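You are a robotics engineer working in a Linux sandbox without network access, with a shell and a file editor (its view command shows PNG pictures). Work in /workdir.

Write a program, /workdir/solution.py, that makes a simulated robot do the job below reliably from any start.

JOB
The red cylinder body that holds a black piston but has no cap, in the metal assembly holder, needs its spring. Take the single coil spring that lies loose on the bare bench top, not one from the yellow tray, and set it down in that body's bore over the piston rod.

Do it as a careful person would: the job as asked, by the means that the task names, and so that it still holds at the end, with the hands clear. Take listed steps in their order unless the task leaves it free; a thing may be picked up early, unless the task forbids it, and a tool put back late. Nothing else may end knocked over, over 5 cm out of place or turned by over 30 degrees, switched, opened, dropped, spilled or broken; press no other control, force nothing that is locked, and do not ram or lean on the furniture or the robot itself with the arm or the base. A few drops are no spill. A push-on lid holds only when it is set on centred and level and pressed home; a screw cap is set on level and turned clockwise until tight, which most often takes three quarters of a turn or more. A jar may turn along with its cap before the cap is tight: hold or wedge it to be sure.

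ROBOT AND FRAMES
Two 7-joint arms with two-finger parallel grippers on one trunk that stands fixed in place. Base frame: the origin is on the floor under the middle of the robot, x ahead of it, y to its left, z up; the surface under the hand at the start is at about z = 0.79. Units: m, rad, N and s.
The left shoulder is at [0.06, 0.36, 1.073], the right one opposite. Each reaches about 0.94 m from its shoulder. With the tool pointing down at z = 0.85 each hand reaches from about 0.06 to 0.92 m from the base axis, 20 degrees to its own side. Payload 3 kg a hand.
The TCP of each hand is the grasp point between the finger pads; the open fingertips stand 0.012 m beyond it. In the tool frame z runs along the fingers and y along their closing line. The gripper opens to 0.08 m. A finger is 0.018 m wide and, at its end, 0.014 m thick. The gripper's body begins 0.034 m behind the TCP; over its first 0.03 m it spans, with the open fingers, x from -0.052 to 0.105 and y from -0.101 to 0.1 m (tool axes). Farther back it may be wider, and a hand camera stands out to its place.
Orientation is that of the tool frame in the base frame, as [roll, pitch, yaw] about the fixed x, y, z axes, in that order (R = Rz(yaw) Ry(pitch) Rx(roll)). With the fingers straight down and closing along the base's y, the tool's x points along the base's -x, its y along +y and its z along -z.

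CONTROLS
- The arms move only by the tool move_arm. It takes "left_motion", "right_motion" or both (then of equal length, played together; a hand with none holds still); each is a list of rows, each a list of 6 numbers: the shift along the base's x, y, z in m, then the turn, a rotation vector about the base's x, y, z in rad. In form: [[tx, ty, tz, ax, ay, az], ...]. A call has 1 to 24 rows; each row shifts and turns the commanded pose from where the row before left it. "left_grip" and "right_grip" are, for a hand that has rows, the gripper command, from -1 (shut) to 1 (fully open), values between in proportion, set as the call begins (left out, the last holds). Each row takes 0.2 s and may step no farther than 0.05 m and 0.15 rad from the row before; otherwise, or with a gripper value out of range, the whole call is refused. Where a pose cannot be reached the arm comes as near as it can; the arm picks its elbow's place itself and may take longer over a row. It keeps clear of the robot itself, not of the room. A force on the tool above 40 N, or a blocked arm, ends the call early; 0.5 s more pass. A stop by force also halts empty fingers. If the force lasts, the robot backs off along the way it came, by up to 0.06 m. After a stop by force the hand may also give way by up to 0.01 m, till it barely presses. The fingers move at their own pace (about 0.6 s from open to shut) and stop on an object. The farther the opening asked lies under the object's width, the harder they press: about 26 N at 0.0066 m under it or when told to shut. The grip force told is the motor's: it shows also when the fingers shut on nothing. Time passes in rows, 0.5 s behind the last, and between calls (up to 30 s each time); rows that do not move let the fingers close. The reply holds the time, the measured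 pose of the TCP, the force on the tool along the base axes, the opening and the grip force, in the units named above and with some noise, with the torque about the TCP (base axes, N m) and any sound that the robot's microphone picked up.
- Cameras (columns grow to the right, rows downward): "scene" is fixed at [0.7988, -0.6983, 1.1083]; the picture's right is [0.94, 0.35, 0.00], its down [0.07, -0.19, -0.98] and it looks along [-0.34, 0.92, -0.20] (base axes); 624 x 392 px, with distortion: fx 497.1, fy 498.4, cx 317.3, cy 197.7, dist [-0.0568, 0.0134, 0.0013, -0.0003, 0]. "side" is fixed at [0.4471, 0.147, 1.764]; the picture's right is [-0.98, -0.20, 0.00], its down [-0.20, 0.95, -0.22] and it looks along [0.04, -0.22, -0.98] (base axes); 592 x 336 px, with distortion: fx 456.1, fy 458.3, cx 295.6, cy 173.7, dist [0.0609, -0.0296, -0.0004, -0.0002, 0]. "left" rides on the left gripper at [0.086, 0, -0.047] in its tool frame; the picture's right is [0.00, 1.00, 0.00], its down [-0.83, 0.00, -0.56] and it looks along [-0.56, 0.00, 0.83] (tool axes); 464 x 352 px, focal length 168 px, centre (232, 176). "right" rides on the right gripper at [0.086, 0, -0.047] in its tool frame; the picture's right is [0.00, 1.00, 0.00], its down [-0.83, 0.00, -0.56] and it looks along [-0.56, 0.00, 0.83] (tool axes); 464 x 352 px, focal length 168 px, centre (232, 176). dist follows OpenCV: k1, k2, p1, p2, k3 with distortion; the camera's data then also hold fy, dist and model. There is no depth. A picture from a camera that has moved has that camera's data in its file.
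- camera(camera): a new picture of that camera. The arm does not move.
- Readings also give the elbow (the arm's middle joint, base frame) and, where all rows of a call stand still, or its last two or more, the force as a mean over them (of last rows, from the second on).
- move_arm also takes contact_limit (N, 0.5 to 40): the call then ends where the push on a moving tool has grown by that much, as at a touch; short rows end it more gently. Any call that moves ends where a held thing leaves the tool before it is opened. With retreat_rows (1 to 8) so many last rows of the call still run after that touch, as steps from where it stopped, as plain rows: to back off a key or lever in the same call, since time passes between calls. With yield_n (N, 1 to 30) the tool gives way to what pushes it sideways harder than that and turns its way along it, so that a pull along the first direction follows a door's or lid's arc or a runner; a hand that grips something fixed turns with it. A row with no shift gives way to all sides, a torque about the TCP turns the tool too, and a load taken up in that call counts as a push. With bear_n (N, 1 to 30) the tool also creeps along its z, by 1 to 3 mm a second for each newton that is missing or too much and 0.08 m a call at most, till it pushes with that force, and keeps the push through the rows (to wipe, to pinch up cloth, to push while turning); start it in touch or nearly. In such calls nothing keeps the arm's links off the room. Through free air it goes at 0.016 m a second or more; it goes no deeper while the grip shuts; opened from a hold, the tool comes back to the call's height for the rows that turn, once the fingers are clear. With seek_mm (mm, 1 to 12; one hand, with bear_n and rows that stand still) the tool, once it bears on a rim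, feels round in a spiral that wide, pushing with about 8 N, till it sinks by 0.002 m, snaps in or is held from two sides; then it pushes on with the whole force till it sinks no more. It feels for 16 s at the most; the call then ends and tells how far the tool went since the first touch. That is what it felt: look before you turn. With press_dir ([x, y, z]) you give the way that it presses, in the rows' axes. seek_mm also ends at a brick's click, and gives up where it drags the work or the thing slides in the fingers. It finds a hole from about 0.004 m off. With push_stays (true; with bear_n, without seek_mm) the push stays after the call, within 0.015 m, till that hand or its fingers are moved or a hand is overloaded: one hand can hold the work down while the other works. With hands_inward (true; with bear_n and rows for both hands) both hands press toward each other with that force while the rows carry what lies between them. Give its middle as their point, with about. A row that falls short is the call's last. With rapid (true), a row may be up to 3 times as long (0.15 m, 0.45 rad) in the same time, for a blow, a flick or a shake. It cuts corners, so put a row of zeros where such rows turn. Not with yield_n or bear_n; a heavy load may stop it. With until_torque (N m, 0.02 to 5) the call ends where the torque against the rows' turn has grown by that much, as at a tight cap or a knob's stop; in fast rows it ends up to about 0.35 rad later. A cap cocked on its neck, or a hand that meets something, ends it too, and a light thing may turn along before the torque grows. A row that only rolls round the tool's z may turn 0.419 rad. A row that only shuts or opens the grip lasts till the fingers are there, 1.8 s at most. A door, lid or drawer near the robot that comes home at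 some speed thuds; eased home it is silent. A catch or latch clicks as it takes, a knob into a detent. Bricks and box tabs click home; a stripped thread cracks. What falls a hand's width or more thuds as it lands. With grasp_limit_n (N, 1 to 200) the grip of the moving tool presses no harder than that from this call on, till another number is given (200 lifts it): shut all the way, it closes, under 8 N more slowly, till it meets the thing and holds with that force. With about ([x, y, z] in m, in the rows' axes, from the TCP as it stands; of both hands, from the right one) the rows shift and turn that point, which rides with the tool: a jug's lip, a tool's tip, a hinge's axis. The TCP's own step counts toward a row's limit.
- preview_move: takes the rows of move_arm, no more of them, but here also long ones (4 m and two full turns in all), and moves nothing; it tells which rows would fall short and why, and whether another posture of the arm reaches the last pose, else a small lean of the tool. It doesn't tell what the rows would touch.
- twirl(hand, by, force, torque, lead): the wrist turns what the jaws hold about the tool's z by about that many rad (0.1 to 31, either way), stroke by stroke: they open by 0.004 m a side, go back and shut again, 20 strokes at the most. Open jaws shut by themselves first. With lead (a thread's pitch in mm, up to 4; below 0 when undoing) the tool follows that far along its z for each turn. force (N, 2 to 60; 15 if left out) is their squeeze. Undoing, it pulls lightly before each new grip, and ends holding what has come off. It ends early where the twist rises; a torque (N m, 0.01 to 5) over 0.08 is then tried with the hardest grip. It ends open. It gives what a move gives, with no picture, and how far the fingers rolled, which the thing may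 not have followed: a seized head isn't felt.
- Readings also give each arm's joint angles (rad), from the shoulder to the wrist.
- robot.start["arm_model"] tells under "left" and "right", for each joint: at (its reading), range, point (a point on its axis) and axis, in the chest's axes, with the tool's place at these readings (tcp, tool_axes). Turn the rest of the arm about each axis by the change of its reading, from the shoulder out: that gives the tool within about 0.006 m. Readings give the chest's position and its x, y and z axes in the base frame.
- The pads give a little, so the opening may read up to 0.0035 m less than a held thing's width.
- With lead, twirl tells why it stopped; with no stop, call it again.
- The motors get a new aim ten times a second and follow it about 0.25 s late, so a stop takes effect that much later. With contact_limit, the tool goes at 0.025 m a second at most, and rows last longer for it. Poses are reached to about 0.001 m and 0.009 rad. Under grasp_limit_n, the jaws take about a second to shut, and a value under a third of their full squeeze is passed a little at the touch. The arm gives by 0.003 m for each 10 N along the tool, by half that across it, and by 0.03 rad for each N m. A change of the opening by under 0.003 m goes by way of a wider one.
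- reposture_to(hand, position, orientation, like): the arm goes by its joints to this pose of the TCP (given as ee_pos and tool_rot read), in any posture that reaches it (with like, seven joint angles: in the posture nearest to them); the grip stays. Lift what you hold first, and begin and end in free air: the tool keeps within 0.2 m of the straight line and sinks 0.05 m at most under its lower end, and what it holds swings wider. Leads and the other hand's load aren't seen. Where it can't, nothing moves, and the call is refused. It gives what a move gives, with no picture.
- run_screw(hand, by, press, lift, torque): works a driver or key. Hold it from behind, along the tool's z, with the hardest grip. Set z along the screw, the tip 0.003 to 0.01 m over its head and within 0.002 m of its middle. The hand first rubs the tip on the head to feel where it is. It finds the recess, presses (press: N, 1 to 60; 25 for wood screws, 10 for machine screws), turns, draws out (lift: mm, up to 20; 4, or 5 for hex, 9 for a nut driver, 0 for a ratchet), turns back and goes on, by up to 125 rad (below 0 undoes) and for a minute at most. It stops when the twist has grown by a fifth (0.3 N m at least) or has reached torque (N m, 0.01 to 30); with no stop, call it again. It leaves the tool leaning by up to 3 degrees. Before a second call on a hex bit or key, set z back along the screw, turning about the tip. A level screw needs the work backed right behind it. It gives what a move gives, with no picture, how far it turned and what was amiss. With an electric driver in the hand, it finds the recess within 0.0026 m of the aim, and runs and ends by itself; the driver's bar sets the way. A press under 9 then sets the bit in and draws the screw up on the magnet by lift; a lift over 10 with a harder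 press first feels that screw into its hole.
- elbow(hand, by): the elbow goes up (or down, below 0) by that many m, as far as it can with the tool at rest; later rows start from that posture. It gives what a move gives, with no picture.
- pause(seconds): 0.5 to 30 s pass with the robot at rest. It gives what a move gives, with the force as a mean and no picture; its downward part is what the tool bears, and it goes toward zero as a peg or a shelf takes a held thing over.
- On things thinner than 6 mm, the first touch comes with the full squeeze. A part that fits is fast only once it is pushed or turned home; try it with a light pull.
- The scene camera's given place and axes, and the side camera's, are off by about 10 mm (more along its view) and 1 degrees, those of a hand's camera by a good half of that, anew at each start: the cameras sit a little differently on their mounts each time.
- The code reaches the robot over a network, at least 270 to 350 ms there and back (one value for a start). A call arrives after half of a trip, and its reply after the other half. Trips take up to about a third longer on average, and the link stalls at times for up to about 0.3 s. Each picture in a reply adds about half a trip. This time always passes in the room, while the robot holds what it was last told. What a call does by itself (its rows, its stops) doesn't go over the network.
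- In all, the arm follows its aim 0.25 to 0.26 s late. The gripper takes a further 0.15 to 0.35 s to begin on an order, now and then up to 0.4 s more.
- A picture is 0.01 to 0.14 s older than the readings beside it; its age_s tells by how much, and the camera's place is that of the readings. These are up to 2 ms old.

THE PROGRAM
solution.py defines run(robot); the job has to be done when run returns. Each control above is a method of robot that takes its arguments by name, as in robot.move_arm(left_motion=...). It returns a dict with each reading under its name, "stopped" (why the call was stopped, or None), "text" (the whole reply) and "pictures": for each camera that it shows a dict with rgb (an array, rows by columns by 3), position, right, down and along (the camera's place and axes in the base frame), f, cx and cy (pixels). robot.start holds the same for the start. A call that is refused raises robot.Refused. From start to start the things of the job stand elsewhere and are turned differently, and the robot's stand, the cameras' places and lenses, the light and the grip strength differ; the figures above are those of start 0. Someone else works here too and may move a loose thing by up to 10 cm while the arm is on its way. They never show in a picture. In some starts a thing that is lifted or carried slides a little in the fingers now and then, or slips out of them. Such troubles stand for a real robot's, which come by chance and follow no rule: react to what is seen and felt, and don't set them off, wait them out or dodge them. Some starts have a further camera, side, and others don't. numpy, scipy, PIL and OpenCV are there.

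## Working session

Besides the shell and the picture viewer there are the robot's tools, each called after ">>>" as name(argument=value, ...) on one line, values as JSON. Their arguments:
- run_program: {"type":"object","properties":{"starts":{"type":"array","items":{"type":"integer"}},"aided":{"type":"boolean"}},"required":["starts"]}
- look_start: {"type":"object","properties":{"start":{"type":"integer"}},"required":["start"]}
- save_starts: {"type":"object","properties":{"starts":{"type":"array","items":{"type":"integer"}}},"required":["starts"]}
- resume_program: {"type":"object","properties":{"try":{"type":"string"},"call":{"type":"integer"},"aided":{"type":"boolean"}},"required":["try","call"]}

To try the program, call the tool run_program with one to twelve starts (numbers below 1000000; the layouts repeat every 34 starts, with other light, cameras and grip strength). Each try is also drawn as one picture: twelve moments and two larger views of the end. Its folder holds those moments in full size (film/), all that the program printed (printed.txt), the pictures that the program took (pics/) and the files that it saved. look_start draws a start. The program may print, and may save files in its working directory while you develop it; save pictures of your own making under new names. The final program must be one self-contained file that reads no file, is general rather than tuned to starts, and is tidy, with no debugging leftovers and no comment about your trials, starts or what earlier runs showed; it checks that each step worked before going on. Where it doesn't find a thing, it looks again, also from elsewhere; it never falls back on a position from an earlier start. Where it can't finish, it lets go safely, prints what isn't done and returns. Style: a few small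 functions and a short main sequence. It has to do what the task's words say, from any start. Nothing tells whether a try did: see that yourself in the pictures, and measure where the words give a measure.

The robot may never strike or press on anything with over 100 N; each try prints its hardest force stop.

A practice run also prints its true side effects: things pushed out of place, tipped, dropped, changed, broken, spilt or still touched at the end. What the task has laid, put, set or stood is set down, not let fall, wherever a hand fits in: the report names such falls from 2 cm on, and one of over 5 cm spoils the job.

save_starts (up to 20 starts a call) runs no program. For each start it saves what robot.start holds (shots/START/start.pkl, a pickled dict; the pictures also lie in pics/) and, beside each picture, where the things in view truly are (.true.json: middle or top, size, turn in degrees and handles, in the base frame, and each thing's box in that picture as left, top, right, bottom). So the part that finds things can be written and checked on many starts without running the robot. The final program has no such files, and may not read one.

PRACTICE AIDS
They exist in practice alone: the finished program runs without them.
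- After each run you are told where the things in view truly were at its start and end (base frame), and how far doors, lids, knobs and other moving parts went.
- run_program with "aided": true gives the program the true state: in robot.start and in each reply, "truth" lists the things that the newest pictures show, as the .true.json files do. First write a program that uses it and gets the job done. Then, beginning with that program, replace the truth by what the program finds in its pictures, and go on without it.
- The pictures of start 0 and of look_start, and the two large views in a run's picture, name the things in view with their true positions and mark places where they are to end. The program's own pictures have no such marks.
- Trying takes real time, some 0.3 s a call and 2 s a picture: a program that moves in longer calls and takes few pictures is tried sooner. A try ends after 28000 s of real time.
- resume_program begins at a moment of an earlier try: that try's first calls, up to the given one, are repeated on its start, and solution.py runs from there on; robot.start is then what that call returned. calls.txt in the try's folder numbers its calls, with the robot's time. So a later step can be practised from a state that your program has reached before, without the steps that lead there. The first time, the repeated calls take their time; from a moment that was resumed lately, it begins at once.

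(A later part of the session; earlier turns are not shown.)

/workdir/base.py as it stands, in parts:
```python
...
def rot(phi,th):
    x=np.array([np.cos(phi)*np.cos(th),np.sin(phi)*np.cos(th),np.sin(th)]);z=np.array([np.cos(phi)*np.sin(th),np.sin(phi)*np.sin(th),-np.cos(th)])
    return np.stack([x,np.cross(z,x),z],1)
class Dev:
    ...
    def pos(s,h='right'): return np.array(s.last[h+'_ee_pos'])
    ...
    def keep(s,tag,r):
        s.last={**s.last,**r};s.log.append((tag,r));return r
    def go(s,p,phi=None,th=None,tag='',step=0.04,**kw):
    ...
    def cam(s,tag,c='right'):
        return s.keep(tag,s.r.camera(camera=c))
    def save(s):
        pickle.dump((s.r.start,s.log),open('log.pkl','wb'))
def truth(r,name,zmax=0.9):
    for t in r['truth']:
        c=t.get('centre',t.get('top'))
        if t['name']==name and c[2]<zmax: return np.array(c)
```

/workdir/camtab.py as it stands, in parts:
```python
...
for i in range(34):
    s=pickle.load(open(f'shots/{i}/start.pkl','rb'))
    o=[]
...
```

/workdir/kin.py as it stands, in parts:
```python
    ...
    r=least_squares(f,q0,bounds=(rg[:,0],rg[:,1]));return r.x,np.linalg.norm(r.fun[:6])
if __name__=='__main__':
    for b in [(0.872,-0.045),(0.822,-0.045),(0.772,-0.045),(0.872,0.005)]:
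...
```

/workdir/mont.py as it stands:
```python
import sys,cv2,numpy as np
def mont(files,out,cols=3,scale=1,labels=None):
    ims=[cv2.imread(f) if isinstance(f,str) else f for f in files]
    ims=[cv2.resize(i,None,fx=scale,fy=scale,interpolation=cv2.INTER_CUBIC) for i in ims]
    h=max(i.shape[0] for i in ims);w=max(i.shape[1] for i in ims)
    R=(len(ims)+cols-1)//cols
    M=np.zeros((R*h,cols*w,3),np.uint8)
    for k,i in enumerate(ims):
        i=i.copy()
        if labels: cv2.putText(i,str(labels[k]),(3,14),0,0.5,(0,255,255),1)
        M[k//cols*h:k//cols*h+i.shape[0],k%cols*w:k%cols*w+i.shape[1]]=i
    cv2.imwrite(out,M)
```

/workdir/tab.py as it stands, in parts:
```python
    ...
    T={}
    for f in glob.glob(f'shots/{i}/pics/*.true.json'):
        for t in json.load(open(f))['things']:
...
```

>>> run_program(starts=[5], aided=true)

```text
start 5: the program ran to its end; ended at 88 s after 62 calls; force stops 0; side effects: none; picture: runs/004_start5/film.png
truly, at the start (base frame, m): coil spring middle [0.432, 0.065, 0.798], turned 173.0 degrees; holder body bore top [0.872, -0.045, 0.82], turned -90.0 degrees; wide-bore cylinder body middle [0.731, 0.318, 0.972], turned 10.0 degrees; workpiece pallet middle [0.785, 0.35, 0.947], turned -90.0 degrees; fallen cylinder cap middle [0.766, -0.112, 0.795], turned -70.0 degrees; workpiece pallet middle [0.958, 0.35, 0.947], turned -90.0 degrees; cap feed button middle [0.64, -0.545, 0.84], slid to -0.0 (shut 0.0, open 0.004)
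truly, at the end (base frame, m): coil spring middle [0.42, 0.161, 0.798], turned 167.0 degrees; holder body bore top [0.872, -0.045, 0.82], turned -90.0 degrees; wide-bore cylinder body middle [0.872, -0.045, 0.829], turned -75.0 degrees; wide piston middle [0.873, -0.045, 0.831], turned -90.0 degrees; fallen cylinder cap middle [0.766, -0.112, 0.795], turned -70.0 degrees; spring shuttle middle [0.905, -0.264, 0.81], slid to 0.0 (shut 0.0, open 0.069); right clamp knob middle [0.97, 0.192, 0.805], turned to 0.0 degrees (shut 0.0, open 90.0); left clamp knob middle [0.963, 0.243, 0.805], turned to 0.0 degrees (shut 0.0, open 90.0); cylinder cap middle [1.073, -0.304, 0.914], turned -154.0 degrees; cylinder cap middle [1.073, -0.303, 0.904], turned 169.0 degrees; cylinder cap middle [1.073, -0.304, 0.894], turned 132.0 degrees; cylinder cap middle [1.073, -0.303, 0.884], turned 95.0 degrees; wide-bore cylinder body middle [0.731, 0.318, 0.972], turned 10.0 degrees; workpiece pallet middle [0.785, 0.35, 0.947], turned -90.0 degrees; workpiece pallet middle [0.958, 0.35, 0.947], turned -90.0 degrees; cap pusher middle [1.073, -0.375, 0.835], slid to 0.0 (shut 0.0, open 0.07)
truly, parts that move: cap feed button slides from 0 (shut) to 4 (open) mm: -0 at the start, -0 to -0 on the way, -0 at the end; spring shuttle slides from 0 (shut) to 69 (open) mm: 0 at the start, 0 to 0 on the way, 0 at the end; right clamp knob turns from 0 (shut) to 90 (open) degrees: 0 at the start, 0 to 0 on the way, 0 at the end; left clamp knob turns from 0 (shut) to 90 (open) degrees: 0 at the start, 0 to 0 on the way, 0 at the end; cap pusher slides from 0 (shut) to 70 (open) mm: 0 at the start, 0 to 0 on the way, 0 at the end
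 moved [-0.9 -0.3 -0.9] [0.0943 0.0368 0.0537] [ 0.8732 -0.0462  0.8982] [-0.8, 0.4, -0.4] 0.0001 0.0 None 64.9
  small [0, 1, 0] 1 0 moved [0.7 1.5 0.8] [-0.068   0.035  -0.0841] [ 0.8739 -0.0447  0.899 ] [0.6, 0.1, -0.9] 0.0001 0.0 None 66.0
  small [0, 1, 0] 1 0 moved [-0.3  0.8  0. ] [ 0.0888 -0.0884  0.0842] [ 0.8736 -0.0439  0.899 ] [-0.3, -1.1, -0.2] 0.0001 0.0 None 67.1
  small [0, -0.5, 0] 1 0 moved [-0.5 -0.4  0.2] [0. 0. 0.] [ 0.8731 -0.0443  0.8992] [0.4, -0.2, -0.1] 0.0001 0.0 None 68.2
  small [0, -0.5, 0] 1 0 moved [-0.1  0.1 -0.2] [0. 0. 0.] [ 0.873  -0.0442  0.899 ] [0.8, -0.9, 0.8] 0.0001 0.1 None 69.3
  small [0, 0, -5] 1 0 moved [-0.2 -1.2 -6.1] [0. 0. 0.] [ 0.8728 -0.0454  0.8929] [0.3, -0.2, -0.4] 0.0001 0.0 None 70.4
  small [0, 0, 5] 1 0 moved [1.1 0.3 5.2] [-0.0417  0.1068  0.    ] [ 0.8739 -0.0451  0.8981] [-0.6, 0.8, -0.6] 0.0001 0.1 None 71.4
  small [0, 0, 10] 1 0 moved [-1.1  0.5  9.2] [0. 0. 0.] [ 0.8728 -0.0446  0.9073] [-0.3, -0.6, -0.1] 0.0001 0.1 None 72.5
  small [0, 0, -10] 1 0 moved [-0.4 -0.6 -8.2] [ 0.0417 -0.1068 -0.    ] [ 0.8724 -0.0452  0.8991] [-0.7, 0.2, 0.2] 0.0001 0.2 None 73.7
b err [ 0.1  0.1 -0.2] [-0.299  -0.0115 -0.3255] None [] [0.7, -0.3, 1.0] 0.0001 [0.138, 1.194, 0.433, 0.918, -0.581, 0.63, -2.901] 75.3
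b err [-0.1 -0.3 -0.1] [0.27   0.0861 0.2617] None [] [0.2, 0.3, 0.7] 0.0001 [0.129, 1.194, 0.443, 0.925, -0.576, 0.625, -2.916] 76.4
[{'name': 'coil spring', 'centre': [0.42, 0.161, 0.798], 'size': [0.017, 0.017, 0.017], 'yaw': 167.0, 'tilt': 0, 'foot_top_z': [0.79, 0.807]}]
  small [0, 0, -16] 8 0 moved [  0.2   0.7 -13.9] [0. 0. 0.] [ 0.8721 -0.0446  0.858 ] [-0.4, 0.0, 0.4] 0.0001 0.1 stopped in row 8 (right hand): the force on the tool changed by as much as was asked; the commanded pose now lies on the row's line, as far along as the tool got 79.8
[{'name': 'coil spring', 'centre': [0.42, 0.161, 0.798], 'size': [0.017, 0.017, 0.017], 'yaw': 167.0, 'tilt': 0, 'foot_top_z': [0.79, 0.807]}]
  small [0, 0, 0] 4 0 moved [0. 0. 0.] [0. 0. 0.] [ 0.8721 -0.0446  0.858 ] [0.0, 1.0, -0.3] 0.0278 0.0 None 83.0
  small [0, 0, 30] 3 0 moved [ 1.3 -1.  29.6] [0. 0. 0.] [ 0.8734 -0.0456  0.8876] [0.3, -0.2, -0.3] 0.0278 0.1 None 85.0
[{'name': 'coil spring', 'centre': [0.42, 0.161, 0.798], 'size': [0.017, 0.017, 0.017], 'yaw': 167.0, 'tilt': 0, 'foot_top_z': [0.79, 0.807]}]
up err [-0.2  0.8  0.1] [-0.163  -0.0823  0.0145] None [] [-0.9, 0.5, 0.4] 0.0278 [0.051, 0.866, 0.466, 1.325, -0.592, 0.574, -2.801] 87.2
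```

```bash
cd /workdir; cut -c1-220 $(ls -d runs/* | tail -1)/printed.txt;  ls $(ls -d runs/* | tail -1)/pics/*.png
```

```text
tilt err [-0.8  0.3 -0.1] [-0.0796 -0.1899  0.4727] None [] [-0.2, 0.1, 0.0] 0.08 [0.503, -0.387, -0.024, 2.545, -0.421, 0.579, -2.365] 8.9
s err [0.8 1.  1.7] [-0.081  -0.0156 -0.5663] None [] [-0.8, -0.9, 1.1] 0.0401 [0.588, 0.264, 0.295, 2.271, -1.033, 0.531, -1.36] 11.3
s err [ 0.5  1.1 -1.7] [-0.0303 -0.017   0.0909] None [] [-0.5, 0.1, 0.0] 0.0401 [0.63, 0.415, 0.232, 2.222, -1.239, 0.48, -1.175] 12.7
  pause moved [-0.3 -0.5 -0.1] [0.8, -0.1, 0.0]
  pause moved [-0.1  0.   0. ] [-0.8, 0.1, 0.4]
  small [0, 0, 0] 1 0 moved [0.1 0.  0. ] [0. 0. 0.] [0.4322 0.0656 0.8382] [0.2, -0.5, 0.2] 0.0401 0.0 None 18.0
  small [0, 0, 0] 3 0 moved [-0.1  0.   0. ] [0. 0. 0.] [0.4321 0.0656 0.8382] [-0.5, -0.3, 0.1] 0.0401 0.0 None 19.5
  small [1, 0, 0] 1 0 moved [ 1.5 -0.8  0.1] [0. 0. 0.] [0.4336 0.0648 0.8383] [0.3, 0.5, -0.3] 0.0401 0.0 None 20.5
  small [1, 0, 0] 1 0 moved [-0.1  0.   1. ] [0. 0. 0.] [0.4335 0.0648 0.8393] [0.1, 0.2, 0.2] 0.0401 0.1 None 21.6
  small [-1, 0, 0] 1 0 moved [0. 0. 0.] [0. 0. 0.] [0.4335 0.0648 0.8393] [-0.7, 0.5, 0.0] 0.0401 0.0 None 22.7
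  small [-1, 0, 0] 1 0 moved [-2.4 -0.1  0.1] [0. 0. 0.] [0.4311 0.0647 0.8394] [0.3, -0.4, 0.3] 0.0401 0.1 None 23.8
  small [0, 1, 0] 1 0 moved [ 0.   0.7 -0.1] [0. 0. 0.] [0.4311 0.0654 0.8393] [-0.2, -0.1, 0.3] 0.0401 0.1 None 25.0
  small [0, 1, 0] 1 0 moved [ 0.1 -0.1  0. ] [0. 0. 0.] [0.4312 0.0653 0.8393] [0.0, -0.4, -0.6] 0.0401 0.2 None 26.1
  small [0, -0.5, 0] 1 0 moved [0. 0. 0.] [0. 0. 0.] [0.4312 0.0653 0.8393] [0.6, -0.2, 0.0] 0.0401 0.0 None 27.1
  small [0, -0.5, 0] 1 0 moved [ 0.1  0.1 -1.2] [0. 0. 0.] [0.4313 0.0654 0.8381] [-0.2, 0.0, 0.5] 0.0401 0.0 None 28.2
  small [0, 0, -5] 1 0 moved [-0.7 -0.7 -4.5] [0. 0. 0.] [0.4306 0.0647 0.8336] [-0.3, 0.3, -0.2] 0.0401 0.0 None 29.2
  small [0, 0, 5] 1 0 moved [ 0.4 -1.1  4.5] [0. 0. 0.] [0.431  0.0636 0.8381] [-0.3, -0.6, 0.1] 0.0401 0.1 None 30.3
  small [0, 0, 10] 1 0 moved [-0.2 -0.2 10. ] [0. 0. 0.] [0.4308 0.0634 0.8481] [-0.1, -0.5, 0.3] 0.0401 0.1 None 31.4
  small [0, 0, -10] 1 0 moved [ 0.   1.1 -9.5] [0. 0. 0.] [0.4308 0.0645 0.8386] [-0.1, 0.7, 0.4] 0.0401 0.0 None 32.5
  small [0, 0, 10] 4 2 moved [0.3 1.  9.6] [0. 0. 0.] [0.4311 0.0655 0.8482] [-0.2, -0.6, -0.4] 0.0401 0.1 None 34.5
  small [0, 0, -10] 4 2 moved [-0.1 -0.2 -9.3] [0. 0. 0.] [0.431  0.0653 0.8389] [0.0, 0.5, -0.4] 0.0401 0.1 None 36.7
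s err [ 0.3 -0.7  0. ] [0.032  0.0963 0.0082] None [] [0.1, 0.3, 0.1] 0.0401 [0.625, 0.408, 0.234, 2.231, -1.237, 0.478, -1.176] 37.7
s err [ 0.3 -0.4  0.2] [0.032  0.0963 0.0082] None [] [-0.3, -0.1, 0.3] 0.0401 [0.646, 0.476, 0.208, 2.199, -1.316, 0.466, -1.098] 39.7
s err [-0.9 -0.3  0.1] [0.032  0.0963 0.0082] None [] [-0.5, 1.7, 0.4] 0.0401 [0.648, 0.475, 0.208, 2.203, -1.318, 0.466, -1.096] 40.8
  small [0, 0, 0] 6 0 moved [ 0.1 -0.2 -0.1] [ 0.0397 -0.5166  0.027 ] [0.4312 0.0645 0.813 ] [0.2, -0.6, -0.2] 0.0001 0.1 None 45.2
[0.42  0.161 0.798]
up err [0.4 0.4 0.6] [0.0344 0.2109 0.0081] None [] [-0.5, 0.3, -0.8] 0.0001 [0.616, 0.384, 0.25, 2.238, -1.201, 0.487, -1.211] 47.4
[0.42  0.161 0.798]
up err [ 0.2  1.4 -0.2] [0.0342 0.2109 0.1227] None [] [1.0, -0.4, -0.3] 0.0001 [0.548, 0.154, 0.349, 2.29, -0.878, 0.571, -1.515] 49.4
b err [-0.5  0.9  0.8] [-0.2009 -0.4038 -0.2962] None [] [-0.5, -0.2, 0.2] 0.0001 [0.073, 0.932, 0.463, 1.206, -0.585, 0.616, -2.831] 53.2
b err [ 1.1 -0.5 -0.4] [0.1815 0.1746 0.2346] None [] [-0.4, 0.1, -0.4] 0.0001 [0.122, 1.15, 0.457, 0.932, -0.567, 0.663, -2.923] 55.8
  pause moved [0.2 0.  0.3] [-0.1, -0.6, -0.5]
  pause moved [ 0.  -0.1  0. ] [0.0, 0.8, -0.1]
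  small [1, 0, 0] 1 0 moved [ 0.6  0.1 -0.9] [-0.0888  0.0884 -0.0269] [ 0.8739 -0.0455  0.899 ] [-0.6, 0.1, -0.9] 0.0001 0.1 None 61.7
  small [1, 0, 0] 1 0 moved [ 1.3 -0.1  0. ] [0. 0. 0.] [ 0.8752 -0.0456  0.899 ] [0.3, -0.1, 0.2] 0.0001 0.2 None 62.8
  small [-1, 0, 0] 1 0 moved [-1.1 -0.3  0.1] [-0.0263 -0.0718 -0.0268] [ 0.8741 -0.0459  0.8991] [0.0, -0.6, 0.7] 0.0001 0.0 None 63.9
  small [-1, 0, 0] 1 0 moved [-0.9 -0.3 -0.9] [0.0943 0.0368 0.0537] [ 0.8732 -0.0462  0.8982] [-0.8, 0.4, -0.4] 0.0001 0.0 None 64.9
  small [0, 1, 0] 1 0 moved [0.7 1.5 0.8] [-0.068   0.035  -0.0841] [ 0.8739 -0.0447  0.899 ] [0.6, 0.1, -0.9] 0.0001 0.0 None 66.0
  small [0, 1, 0] 1 0 moved [-0.3  0.8  0. ] [ 0.0888 -0.0884  0.0842] [ 0.8736 -0.0439  0.899 ] [-0.3, -1.1, -0.2] 0.0001 0.0 None 67.1
  small [0, -0.5, 0] 1 0 moved [-0.5 -0.4  0.2] [0. 0. 0.] [ 0.8731 -0.0443  0.8992] [0.4, -0.2, -0.1] 0.0001 0.0 None 68.2
  small [0, -0.5, 0] 1 0 moved [-0.1  0.1 -0.2] [0. 0. 0.] [ 0.873  -0.0442  0.899 ] [0.8, -0.9, 0.8] 0.0001 0.1 None 69.3
  small [0, 0, -5] 1 0 moved [-0.2 -1.2 -6.1] [0. 0. 0.] [ 0.8728 -0.0454  0.8929] [0.3, -0.2, -0.4] 0.0001 0.0 None 70.4
  small [0, 0, 5] 1 0 moved [1.1 0.3 5.2] [-0.0417  0.1068  0.    ] [ 0.8739 -0.0451  0.8981] [-0.6, 0.8, -0.6] 0.0001 0.1 None 71.4
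  small [0, 0, 10] 1 0 moved [-1.1  0.5  9.2] [0. 0. 0.] [ 0.8728 -0.0446  0.9073] [-0.3, -0.6, -0.1] 0.0001 0.1 None 72.5
  small [0, 0, -10] 1 0 moved [-0.4 -0.6 -8.2] [ 0.0417 -0.1068 -0.    ] [ 0.8724 -0.0452  0.8991] [-0.7, 0.2, 0.2] 0.0001 0.2 None 73.7
b err [ 0.1  0.1 -0.2] [-0.299  -0.0115 -0.3255] None [] [0.7, -0.3, 1.0] 0.0001 [0.138, 1.194, 0.433, 0.918, -0.581, 0.63, -2.901] 75.3
b err [-0.1 -0.3 -0.1] [0.27   0.0861 0.2617] None [] [0.2, 0.3, 0.7] 0.0001 [0.129, 1.194, 0.443, 0.925, -0.576, 0.625, -2.916] 76.4
[{'name': 'coil spring', 'centre': [0.42, 0.161, 0.798], 'size': [0.017, 0.017, 0.017], 'yaw': 167.0, 'tilt': 0, 'foot_top_z': [0.79, 0.807]}]
  small [0, 0, -16] 8 0 moved [  0.2   0.7 -13.9] [0. 0. 0.] [ 0.8721 -0.0446  0.858 ] [-0.4, 0.0, 0.4] 0.0001 0.1 stopped in row 8 (right hand): the force on the tool changed by as much as was asked; the commanded pose 
[{'name': 'coil spring', 'centre': [0.42, 0.161, 0.798], 'size': [0.017, 0.017, 0.017], 'yaw': 167.0, 'tilt': 0, 'foot_top_z': [0.79, 0.807]}]
  small [0, 0, 0] 4 0 moved [0. 0. 0.] [0. 0. 0.] [ 0.8721 -0.0446  0.858 ] [0.0, 1.0, -0.3] 0.0278 0.0 None 83.0
  small [0, 0, 30] 3 0 moved [ 1.3 -1.  29.6] [0. 0. 0.] [ 0.8734 -0.0456  0.8876] [0.3, -0.2, -0.3] 0.0278 0.1 None 85.0
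[{'name': 'coil spring', 'centre': [0.42, 0.161, 0.798], 'size': [0.017, 0.017, 0.017], 'yaw': 167.0, 'tilt': 0, 'foot_top_z': [0.79, 0.807]}]
up err [-0.2  0.8  0.1] [-0.163  -0.0823  0.0145] None [] [-0.9, 0.5, 0.4] 0.0278 [0.051, 0.866, 0.466, 1.325, -0.592, 0.574, -2.801] 87.2
runs/004_start5/pics/000_left.png
runs/004_start5/pics/000_right.png
runs/004_start5/pics/000_scene.png
runs/004_start5/pics/000_side.png
runs/004_start5/pics/029_right.png
runs/004_start5/pics/033_right.png
runs/004_start5/pics/035_right.png
runs/004_start5/pics/038_right.png
runs/004_start5/pics/042_right.png
runs/004_start5/pics/044_right.png
runs/004_start5/pics/064_right.png
runs/004_start5/pics/067_right.png
runs/004_start5/pics/068_scene.png
runs/004_start5/pics/070_right.png
runs/004_start5/pics/072_right.png
runs/004_start5/pics/075_scene.png
```

```bash
cd /workdir; cat >> base.py <<'E'
def spr(d):
    return [(t['centre'],t['tilt']) for t in d.last['truth'] if t['name']=='coil spring']
def small(d,v,n=1,z=0,**kw):
    p0=d.pos()
    r=d.keep('sm',d.r.move_arm(right_motion=[[*(float(a)/1000/n for a in v),0,0,0]]*n+[[0]*6]*z,**kw))
    print('  small',np.round(v,1),'moved',(d.pos()-p0)*1000,d.pos(),r['right_ft_force'],r['right_finger_gap'],r['right_finger_force'],(r['stopped'] or '')[:20],spr(d))
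def servo(d,p,tol=0.0005):
    for k in range(8):
        e=np.array(p)-d.pos()
        if np.linalg.norm(e[:2])<tol and abs(e[2])<0.001: break
        d.keep('sv',d.r.move_arm(right_motion=[[*map(float,e*0.7),0,0,0],[0]*6]))
    print('servo',k,(d.pos()-p)*1000)
E
sed -i "s/print(tag,'err'.*/if r['stopped']: print(tag,r['stopped'])/" base.py
cat > ex3.py <<'E'
def run(robot):
    d=Dev(robot);D=np.radians
    sp=truth(robot.start,'coil spring');b=truth(robot.start,'holder body bore')
    try:
        dl=np.array([0.35,0.5,1.2])-d.pos('left')
        r=d.keep('l',robot.move_arm(left_motion=[[*map(float,dl/12),0,0,0]]*12))
        az=lambda p:np.arctan2(p[1]+.36,p[0]-.06)
        ph=2*np.pi+az(sp)-D(50);th=D(28)
        d.go([0.5,-0.15,1.1],2*np.pi,th,'tilt');d.cam('t')
        d.go([*sp[:2],0.9],ph,th,'s',right_grip=0);d.cam('s0');sp=truth(d.last,'coil spring')
        d.go([*sp[:2],0.84],ph,th,'s');d.cam('s1');sp=truth(d.last,'coil spring')
        d.go([*sp[:2],0.813],ph,th,'s',step=0.01);servo(d,[*sp[:2],0.813]);d.cam('s2');print(spr(d))
        small(d,[0,0,0],6,right_grip=-1,grasp_limit_n=15);d.cam('s3');print(spr(d))
        d.go([*sp[:2],0.85],ph,th,'up',step=0.01);d.cam('s4');print(spr(d),d.pos())
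        d.go([*sp[:2],0.95],ph,th,'up')
        ph=2*np.pi+az(b)
        d.go([b[0]-.03,b[1],0.95],ph,th,'b');d.cam('b0')
        d.go([*b[:2],0.9],ph,th,'b');d.cam('b1');print(spr(d),d.pos())
        d.go([*b[:2],0.869],ph,th,'b',step=0.01);servo(d,[*b[:2],0.869]);d.cam('b2');print(spr(d),d.pos())
        small(d,[0,0,-16],8,contact_limit=3);d.cam('b3');d.cam('sc','scene')
        small(d,[0,0,0],4,right_grip=-0.3);d.cam('b4')
        small(d,[0,0,30],3);d.cam('b5')
        d.go([b[0]-.05,b[1],0.95],ph,th,'up');d.cam('b6');d.cam('sc','scene');print(spr(d))
    finally: d.save()
E
cat base.py ex3.py > solution.py
```

```text
(no output)
```

>>> run_program(starts=[5,0], aided=true)

```text
start 5: the program ran to its end; ended at 56 s after 40 calls; force stops 0; side effects: none; picture: runs/005_start5/film.png
truly, at the start (base frame, m): coil spring middle [0.432, 0.065, 0.798], turned 173.0 degrees; holder body bore top [0.872, -0.045, 0.82], turned -90.0 degrees; wide-bore cylinder body middle [0.731, 0.318, 0.972], turned 10.0 degrees; workpiece pallet middle [0.785, 0.35, 0.947], turned -90.0 degrees; fallen cylinder cap middle [0.766, -0.112, 0.795], turned -70.0 degrees; workpiece pallet middle [0.958, 0.35, 0.947], turned -90.0 degrees; cap feed button middle [0.64, -0.545, 0.84], slid to -0.0 (shut 0.0, open 0.004)
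truly, at the end (base frame, m): coil spring middle [0.873, -0.045, 0.832], turned -164.0 degrees; holder body bore top [0.873, -0.045, 0.82], turned -90.0 degrees; wide-bore cylinder body middle [0.873, -0.045, 0.829], turned -75.0 degrees; wide piston middle [0.873, -0.045, 0.831], turned -90.0 degrees; fallen cylinder cap middle [0.766, -0.112, 0.795], turned -70.0 degrees; spring shuttle middle [0.905, -0.264, 0.81], slid to 0.0 (shut 0.0, open 0.069); right clamp knob middle [0.97, 0.192, 0.805], turned to 0.0 degrees (shut 0.0, open 90.0); left clamp knob middle [0.963, 0.243, 0.805], turned to 0.0 degrees (shut 0.0, open 90.0); cylinder cap middle [1.073, -0.304, 0.914], turned -154.0 degrees; cylinder cap middle [1.073, -0.303, 0.904], turned 169.0 degrees; cylinder cap middle [1.073, -0.304, 0.894], turned 132.0 degrees; cylinder cap middle [1.073, -0.303, 0.884], turned 95.0 degrees; wide-bore cylinder body middle [0.731, 0.318, 0.972], turned 10.0 degrees; workpiece pallet middle [0.785, 0.35, 0.947], turned -90.0 degrees; workpiece pallet middle [0.958, 0.35, 0.947], turned -90.0 degrees; cap pusher middle [1.073, -0.375, 0.835], slid to 0.0 (shut 0.0, open 0.07)
truly, parts that move: cap feed button slides from 0 (shut) to 4 (open) mm: -0 at the start, -0 to -0 on the way, -0 at the end; spring shuttle slides from 0 (shut) to 69 (open) mm: 0 at the start, 0 to 0 on the way, 0 at the end; right clamp knob turns from 0 (shut) to 90 (open) degrees: 0 at the start, 0 to 0 on the way, 0 at the end; left clamp knob turns from 0 (shut) to 90 (open) degrees: 0 at the start, 0 to 0 on the way, 0 at the end; cap pusher slides from 0 (shut) to 70 (open) mm: 0 at the start, 0 to 0 on the way, 0 at the end
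servo 7 [-0.7 -0.4  0. ]
[([0.432, 0.065, 0.798], 0)]
  small [0 0 0] moved [-0.3  0.4  0. ] [0.431 0.065 0.813] [0.2, -0.5, 0.1] 0.0166 14.1  [([0.432, 0.065, 0.799], 0)]
[([0.432, 0.065, 0.799], 0)]
[([0.434, 0.065, 0.837], 0)] [0.4335 0.0652 0.8512]
[([0.875, -0.044, 0.885], 0)] [ 0.8742 -0.0444  0.9003]
servo 2 [ 0.1 -0.2  0.7]
[([0.873, -0.045, 0.855], 0)] [ 0.8721 -0.0452  0.8697]
  small [  0   0 -16] moved [  0.6  -0.8 -12.7] [ 0.8727 -0.046   0.857 ] [-0.9, -0.4, 0.5] 0.0168 14.2 stopped in row 8 (ri [([0.873, -0.046, 0.842], 0)]
  small [0 0 0] moved [-0.2  1.1 -0.1] [ 0.8725 -0.0449  0.8569] [0.2, -0.1, 0.4] 0.0277 0.0  [([0.873, -0.045, 0.832], 0)]
  small [ 0  0 30] moved [-0.6 -0.6 30. ] [ 0.8719 -0.0455  0.8869] [-0.9, 0.8, -0.7] 0.0277 0.0  [([0.873, -0.045, 0.832], 0)]
[([0.873, -0.045, 0.832], 0)]

start 0: the program ran to its end; ended at 54 s after 40 calls; force stops 0; side effects: none; picture: runs/005_start0/film.png
truly, at the start (base frame, m): coil spring middle [0.421, 0.099, 0.798], turned 52.0 degrees; holder body bore top [0.772, -0.095, 0.82], turned -90.0 degrees; wide-bore cylinder body middle [0.631, 0.268, 0.972], turned 10.0 degrees; workpiece pallet middle [0.685, 0.3, 0.947], turned -90.0 degrees; fallen cylinder cap middle [0.666, -0.162, 0.795], turned -70.0 degrees; workpiece pallet middle [0.858, 0.3, 0.947], turned -90.0 degrees; wide-bore cylinder body middle [0.772, -0.095, 0.829], turned -75.0 degrees; wide piston middle [0.772, -0.095, 0.831], turned -90.0 degrees; spring shuttle middle [0.805, -0.314, 0.81], slid to 0.0 (shut 0.0, open 0.069); left clamp knob middle [0.863, 0.193, 0.805], turned to 0.0 degrees (shut 0.0, open 90.0); right clamp knob middle [0.87, 0.142, 0.805], turned to 0.0 degrees (shut 0.0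, open 90.0); cap feed button middle [0.54, -0.595, 0.84], slid to -0.0 (shut 0.0, open 0.004); belt switch middle [0.603, -0.595, 0.849], turned to 0.0 degrees (shut -50.0, open 50.0)
truly, at the end (base frame, m): coil spring middle [0.763, -0.099, 0.849], turned 79.0 degrees; holder body bore top [0.773, -0.095, 0.82], turned -90.0 degrees; wide-bore cylinder body middle [0.773, -0.095, 0.829], turned -75.0 degrees; wide piston middle [0.773, -0.095, 0.831], turned -90.0 degrees; fallen cylinder cap middle [0.666, -0.162, 0.795], turned -70.0 degrees; spring shuttle middle [0.805, -0.314, 0.81], slid to 0.0 (shut 0.0, open 0.069); right clamp knob middle [0.87, 0.142, 0.805], turned to 0.0 degrees (shut 0.0, open 90.0); left clamp knob middle [0.863, 0.193, 0.805], turned to 0.0 degrees (shut 0.0, open 90.0); cylinder cap middle [0.973, -0.353, 0.914], turned -154.0 degrees; cylinder cap middle [0.973, -0.353, 0.904], turned 169.0 degrees; cylinder cap middle [0.973, -0.353, 0.894], turned 132.0 degrees; cylinder cap middle [0.973, -0.353, 0.884], turned 95.0 degrees; wide-bore cylinder body middle [0.631, 0.268, 0.972], turned 10.0 degrees; workpiece pallet middle [0.685, 0.3, 0.947], turned -90.0 degrees; workpiece pallet middle [0.858, 0.3, 0.947], turned -90.0 degrees; cap pusher middle [0.973, -0.425, 0.835], slid to 0.0 (shut 0.0, open 0.07)
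truly, parts that move: spring shuttle slides from 0 (shut) to 69 (open) mm: 0 at the start, 0 to 0 on the way, 0 at the end; left clamp knob turns from 0 (shut) to 90 (open) degrees: 0 at the start, 0 to 0 on the way, 0 at the end; right clamp knob turns from 0 (shut) to 90 (open) degrees: 0 at the start, 0 to 0 on the way, 0 at the end; cap feed button slides from 0 (shut) to 4 (open) mm: -0 at the start, -0 to -0 on the way, -0 at the end; belt switch turns from -50 (shut) to 50 (open) degrees: 0 at the start, 0 to 0 on the way, 0 at the end; cap pusher slides from 0 (shut) to 70 (open) mm: 0 at the start, 0 to 0 on the way, 0 at the end
servo 7 [-0.4 -0.1  0. ]
[([0.345, 0.098, 0.798], 0)]
  small [0 0 0] moved [0. 0. 0.] [0.3496 0.0979 0.813 ] [-0.3, 0.4, 0.7] 0.0169 14.9  [([0.345, 0.098, 0.799], 0)]
[([0.345, 0.098, 0.799], 0)]
[([0.346, 0.098, 0.835], 0)] [0.3498 0.0981 0.8494]
[([0.768, -0.096, 0.888], 0)] [ 0.7723 -0.0949  0.9022]
servo 2 [ 0.   0.4 -0.6]
[([0.768, -0.096, 0.854], 0)] [ 0.772  -0.0946  0.8684]
  small [  0   0 -16] moved [ 0.2 -0.1 -2.8] [ 0.7722 -0.0947  0.8656] [0.1, -0.2, 0.9] 0.0169 15.3 stopped in row 4 (ri [([0.768, -0.096, 0.851], 0)]
  small [0 0 0] moved [ 0.4 -0.8  0.2] [ 0.7726 -0.0955  0.8658] [0.8, -0.2, 0.2] 0.0275 0.0  [([0.763, -0.099, 0.849], 25)]
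  small [ 0  0 30] moved [-0.4  0.2 29.8] [ 0.7722 -0.0953  0.8956] [0.2, 0.8, 0.1] 0.0275 0.1  [([0.763, -0.099, 0.849], 25)]
[([0.763, -0.099, 0.849], 25)]
```

```bash
cd /workdir; cat >> mont.py <<'E'
import pickle
def views(run,cam='right'):
    st,log=pickle.load(open(run+'/log.pkl','rb'));V={}
    for tag,r in log:
        if cam in r['pictures']: V[tag]=r['pictures'][cam]
    return V
def crop(p,x,y,w=50): return np.ascontiguousarray(p['rgb'][y-w:y+w,x-w:x+w,::-1])
E
python -c "
from mont import *
V=views('runs/005_start5');W=views('runs/005_start0')
n=['s2','s3','s4','b0','b1','b2','b3','b5']
mont([crop(V[k],243,240,45) for k in n]+[crop(W[k],243,225,45) for k in ['s2','s4','b2','b5']],'v/b.png',4,5,n+['s2','s4','b2','b5'])
"
```

```text
(no output)
```

View /workdir/v/b.png

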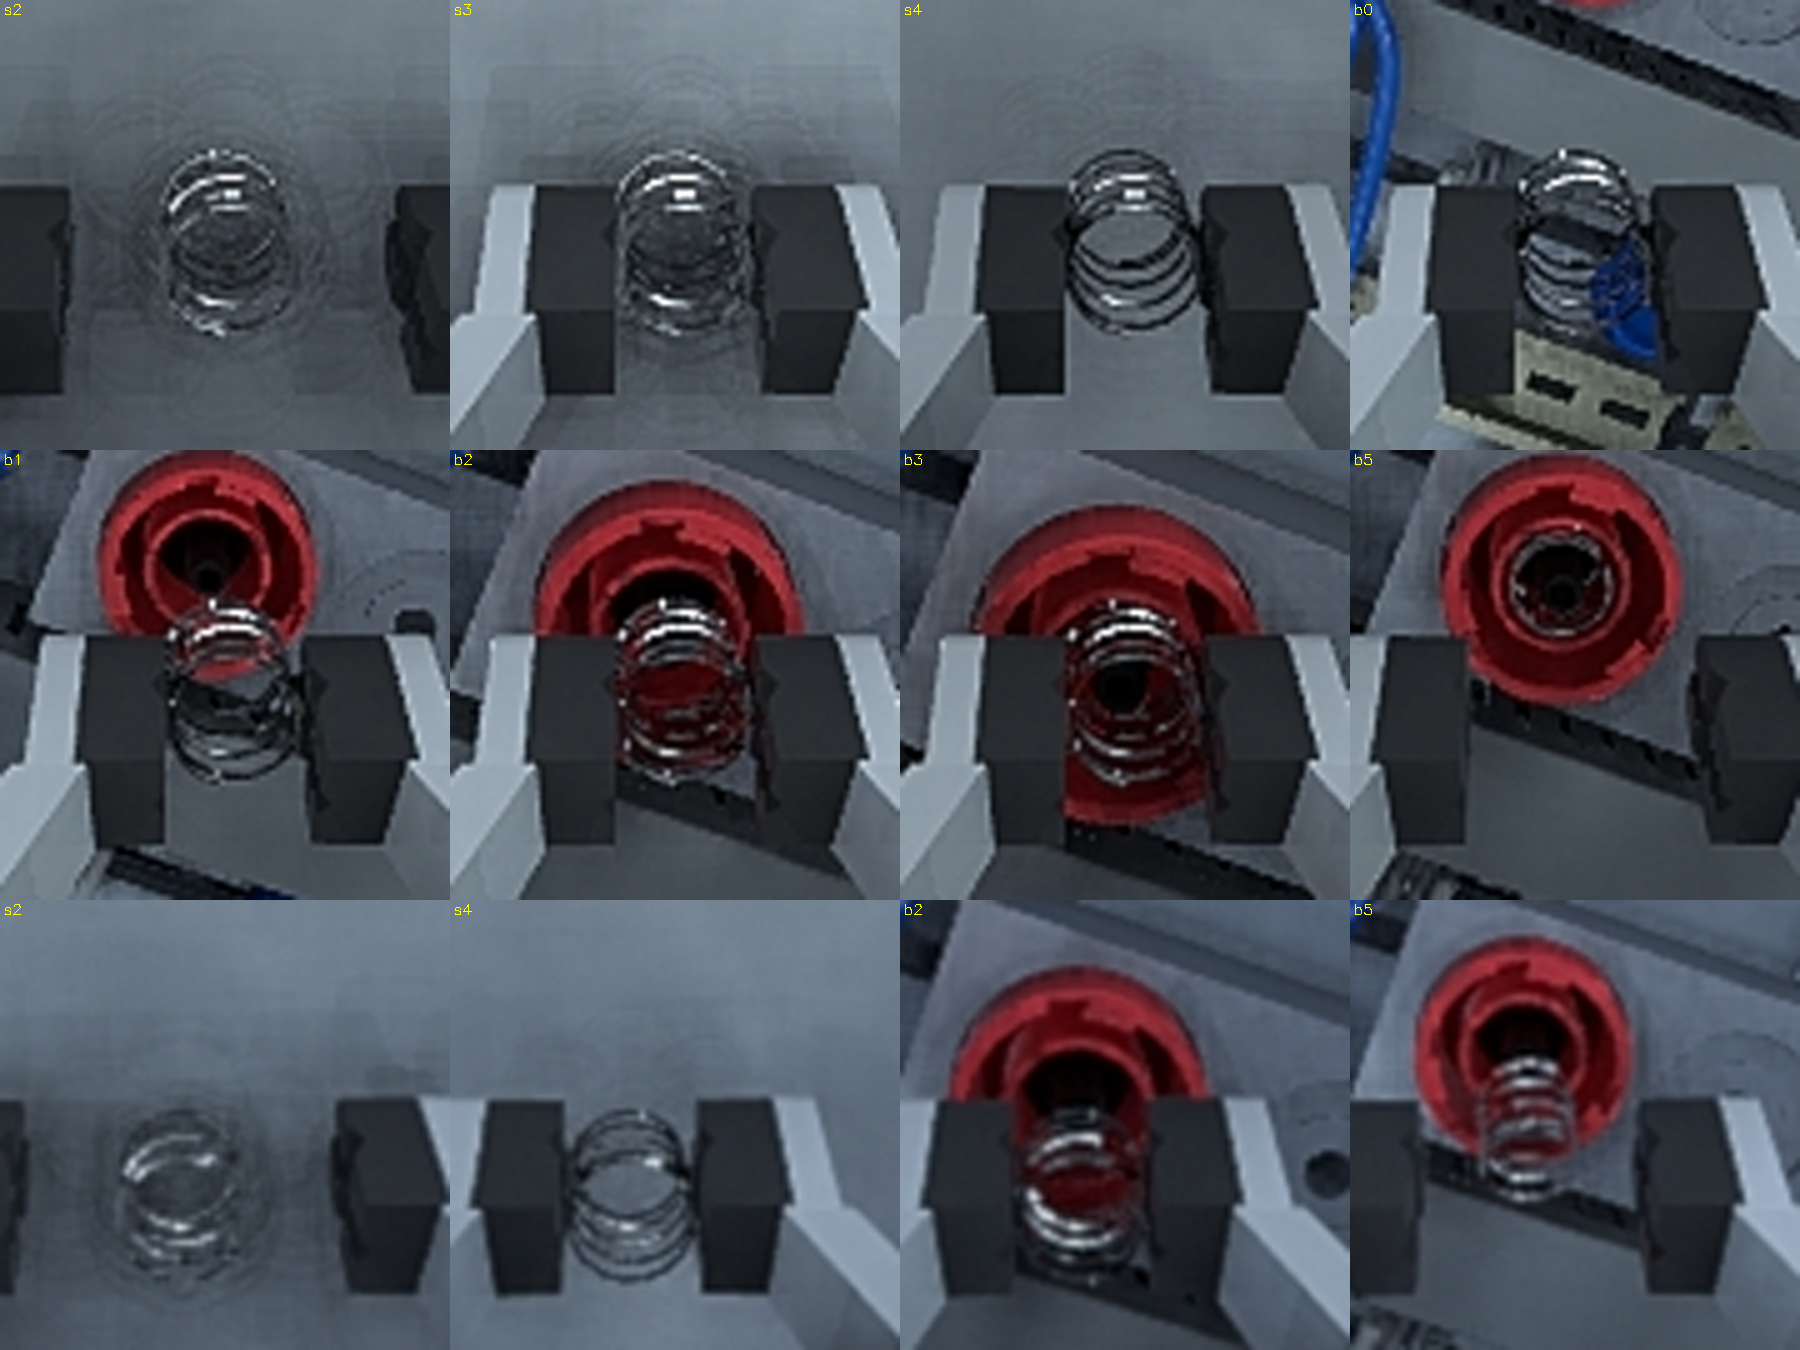

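```bash
cd /workdir; cat > ortho.py <<'E'
from base import *
import json,glob
from mont import mont
def proj(p,P):
    R=np.stack([p['right'],p['down'],p['along']],1);q=(P-p['position'])@R
    x,y=q[...,0]/q[...,2],q[...,1]/q[...,2]
    if 'dist' in p:
        k=p['dist'];r=x*x+y*y;s=1+k[0]*r+k[1]*r*r;x,y=x*s,y*s
    return np.stack([x*p['f']+p['cx']-.5,y*p.get('fy',p['f'])+p['cy']-.5],-1)
def body(i):
    for f in glob.glob(f'shots/{i}/pics/*.true.json'):
        for t in json.load(open(f))['things']:
            if t['name']=='holder body bore': return np.array(t['top'])
def spring(i):
    for f in glob.glob(f'shots/{i}/pics/*.true.json'):
        for t in json.load(open(f))['things']:
            if t['name']=='coil spring': return np.array(t['centre'])
if __name__=='__main__':
  out=[]
  for i,c in ((14,'side'),(25,'side')):
    s=pickle.load(open(f'shots/{i}/start.pkl','rb'));p=s['pictures'][c];b=body(i)
    X,Y=np.meshgrid(np.arange(0.25,-0.65,-0.00125),np.arange(0.5,-0.75,-0.00125),indexing='ij')
    uv=proj(p,np.stack([X+b[0],Y+b[1],X*0+.79],-1)).astype(np.float32)
    o=cv2.remap(p['rgb'],uv[...,0],uv[...,1],cv2.INTER_LINEAR)[...,::-1].copy()
    for x in np.arange(-.6,.25,.1):
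        r=int((0.25-x)/.00125);cv2.line(o,(0,r),(999,r),(0,200,200),1);cv2.putText(o,'%.1f'%x,(0,r),0,.5,(0,255,255))
    for y in np.arange(-.7,.5,.1):
        r=int((0.5-y)/.00125);cv2.line(o,(r,0),(r,999),(0,200,200),1);cv2.putText(o,'%.1f'%y,(r,12),0,.5,(0,255,255))
    for k in range(34):
        d=spring(k)-body(k);cv2.circle(o,(int((0.5-d[1])/.00125),int((0.25-d[0])/.00125)),4,(0,0,255),-1)
    out.append(o)
  mont(out,'v/a.png',2,0.9)
E
python ortho.py
```

```text
(no output)
```

View /workdir/v/a.png

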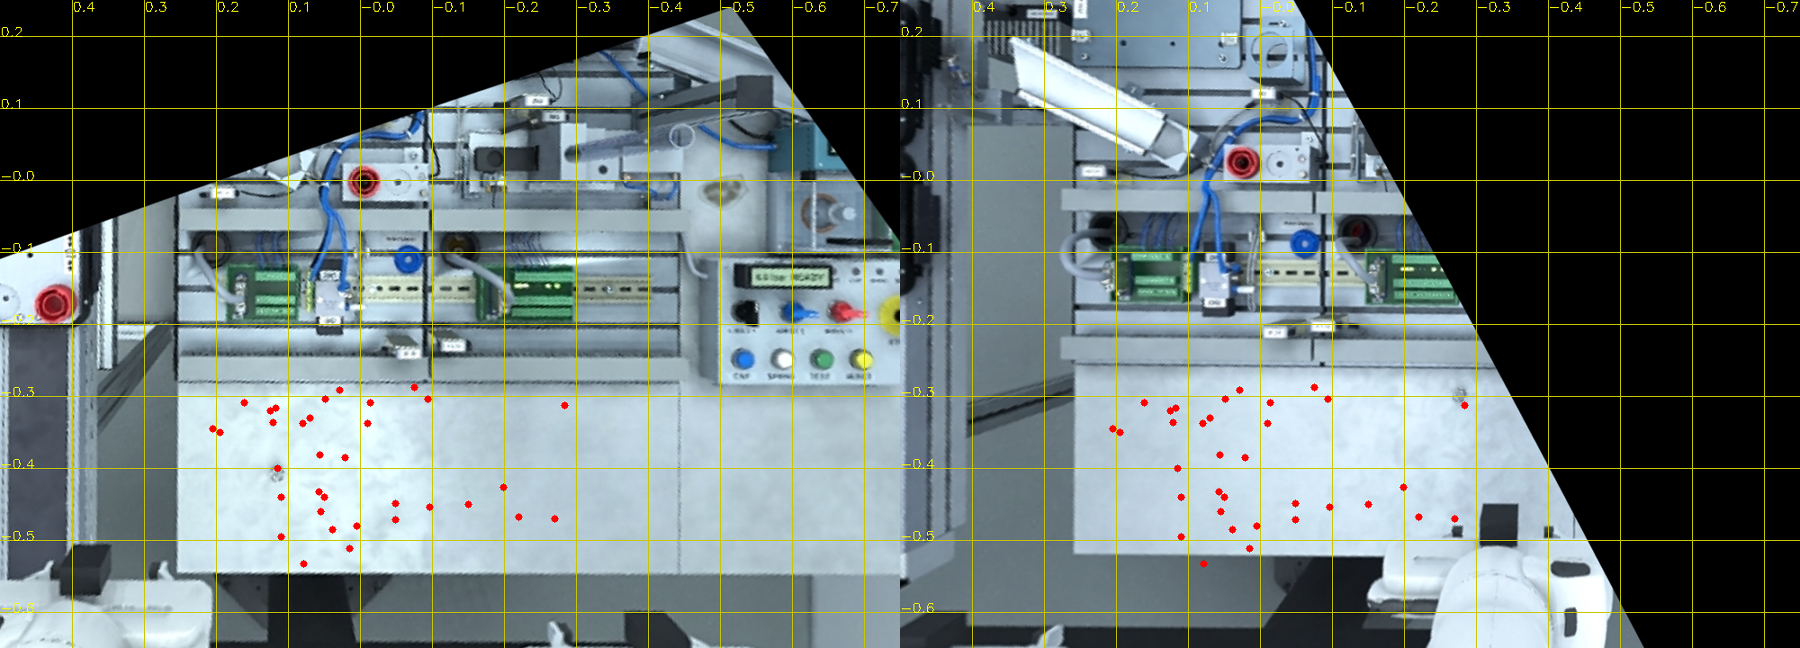

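```bash
cd /workdir; cat > ex4.py <<'E'
D=np.radians
def heading(sp,b):
    dx,dy=(sp-b)[:2];best=None
    az=np.arctan2(sp[1]+.36,sp[0]-.06)
    for ph in D(np.arange(-150,71,5)):
        w=sp[:2]-0.175*np.array([np.cos(ph),np.sin(ph)])
        bad=[0.33-np.hypot(w[0]-.06,w[1]+.36),0.2-w[0],(ph-az)*.1,dx+0.1*abs(np.sin(ph))+0.27,dy+0.1*abs(np.cos(ph))-0.31]
        c=sum(max(0,v) for v in bad)*100+abs(ph-D(10))*.3
        if best is None or c<best[0]: best=(c,ph)
    return 2*np.pi+best[1]
def run(robot):
    d=Dev(robot)
    b=truth(robot.start,'holder body bore')
    def rel(tag):
        s=spr(d)
        if not s: print(tag,'unseen');return
        H=rot(d.phi,0);print(tag,np.round(H.T@(s[0][0]-d.pos())*1000,1),s[0][1],d.last['right_finger_gap'],d.last['clock'],end=' | ')
    try:
        dl=np.array([0.35,0.5,1.2])-d.pos('left')
        r=d.keep('l',robot.move_arm(left_motion=[[*map(float,dl/12),0,0,0]]*12))
        for k,(p,ph,th) in enumerate([((.55,-.15,1.1),180,15),((.55,-.12,1.1),225,40),((.58,-.12,1.08),270,10),((.6,-.12,1.08),315,40),((.62,-.1,1.06),360,10),((.67,-.08,1.04),360,28),((.5,-.08,1.06),360,28)]):
            d.go(p,D(ph),D(th),'c');d.cam(f'c{k}')
        sp=truth(d.last,'coil spring');th=D(28)
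        d.go([*sp[:2],0.95],heading(sp,b),th,'s');d.cam('s95')
        for k in range(6):
            sp=truth(d.last,'coil spring')
            d.go([*sp[:2],0.86],heading(sp,b),th,'s');d.cam(f's86_{k}')
            if np.linalg.norm(sp-truth(d.last,'coil spring'))>0.001: continue
            d.go([*sp[:2],0.835],None,th,'s',right_grip=-0.1);d.cam(f's83_{k}')
            if np.linalg.norm(sp-truth(d.last,'coil spring'))<=0.001: break
        print('phi',np.degrees(d.phi)-360,k)
        d.go([*sp[:2],0.813],None,th,'s',step=0.008);d.cam('s81');rel('down')
        d.keep('grip',robot.move_arm(right_motion=[[0]*6],right_grip=-1,grasp_limit_n=20));d.cam('g');rel('grip')
        d.go([*sp[:2],0.85],None,th,'up',step=0.01);d.cam('h85');rel('85')
        d.go([*sp[:2],0.94],None,th,'up');d.cam('h94');rel('94')
        ph=2*np.pi+np.arctan2(b[1]+.36,b[0]-.06)
        d.go([b[0]-.03,b[1],0.94],ph,th,'b');d.cam('b94');rel('b94')
        d.go([b[0]-.015,b[1]-.005,0.90],ph,th,'b');d.cam('b90');rel('b90')
        if d.last['right_finger_gap']<0.01: return
        off=np.array(spr(d)[0][0])-d.pos();tg=[*(b-off)[:2],0.854-off[2]]
        d.go(tg,ph,th,'b',step=0.01);d.cam('b87');rel('b87')
        off=np.array(spr(d)[0][0])-d.pos();tg=[*(b-off)[:2],0.854-off[2]]
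        servo(d,tg)
        small(d,[0,0,-16],8,contact_limit=3);d.cam('in')
        d.keep('open',robot.move_arm(right_motion=[[0]*6],right_grip=-0.3))
        d.go(d.pos()+[-.01,0,.03],ph,th,'up');d.cam('done')
        d.go([b[0]-.05,b[1],0.95],ph,th,'up');d.cam('done2');print(spr(d))
    finally: d.save()
E
cat base.py ex4.py > solution.py
```

```text
(no output)
```

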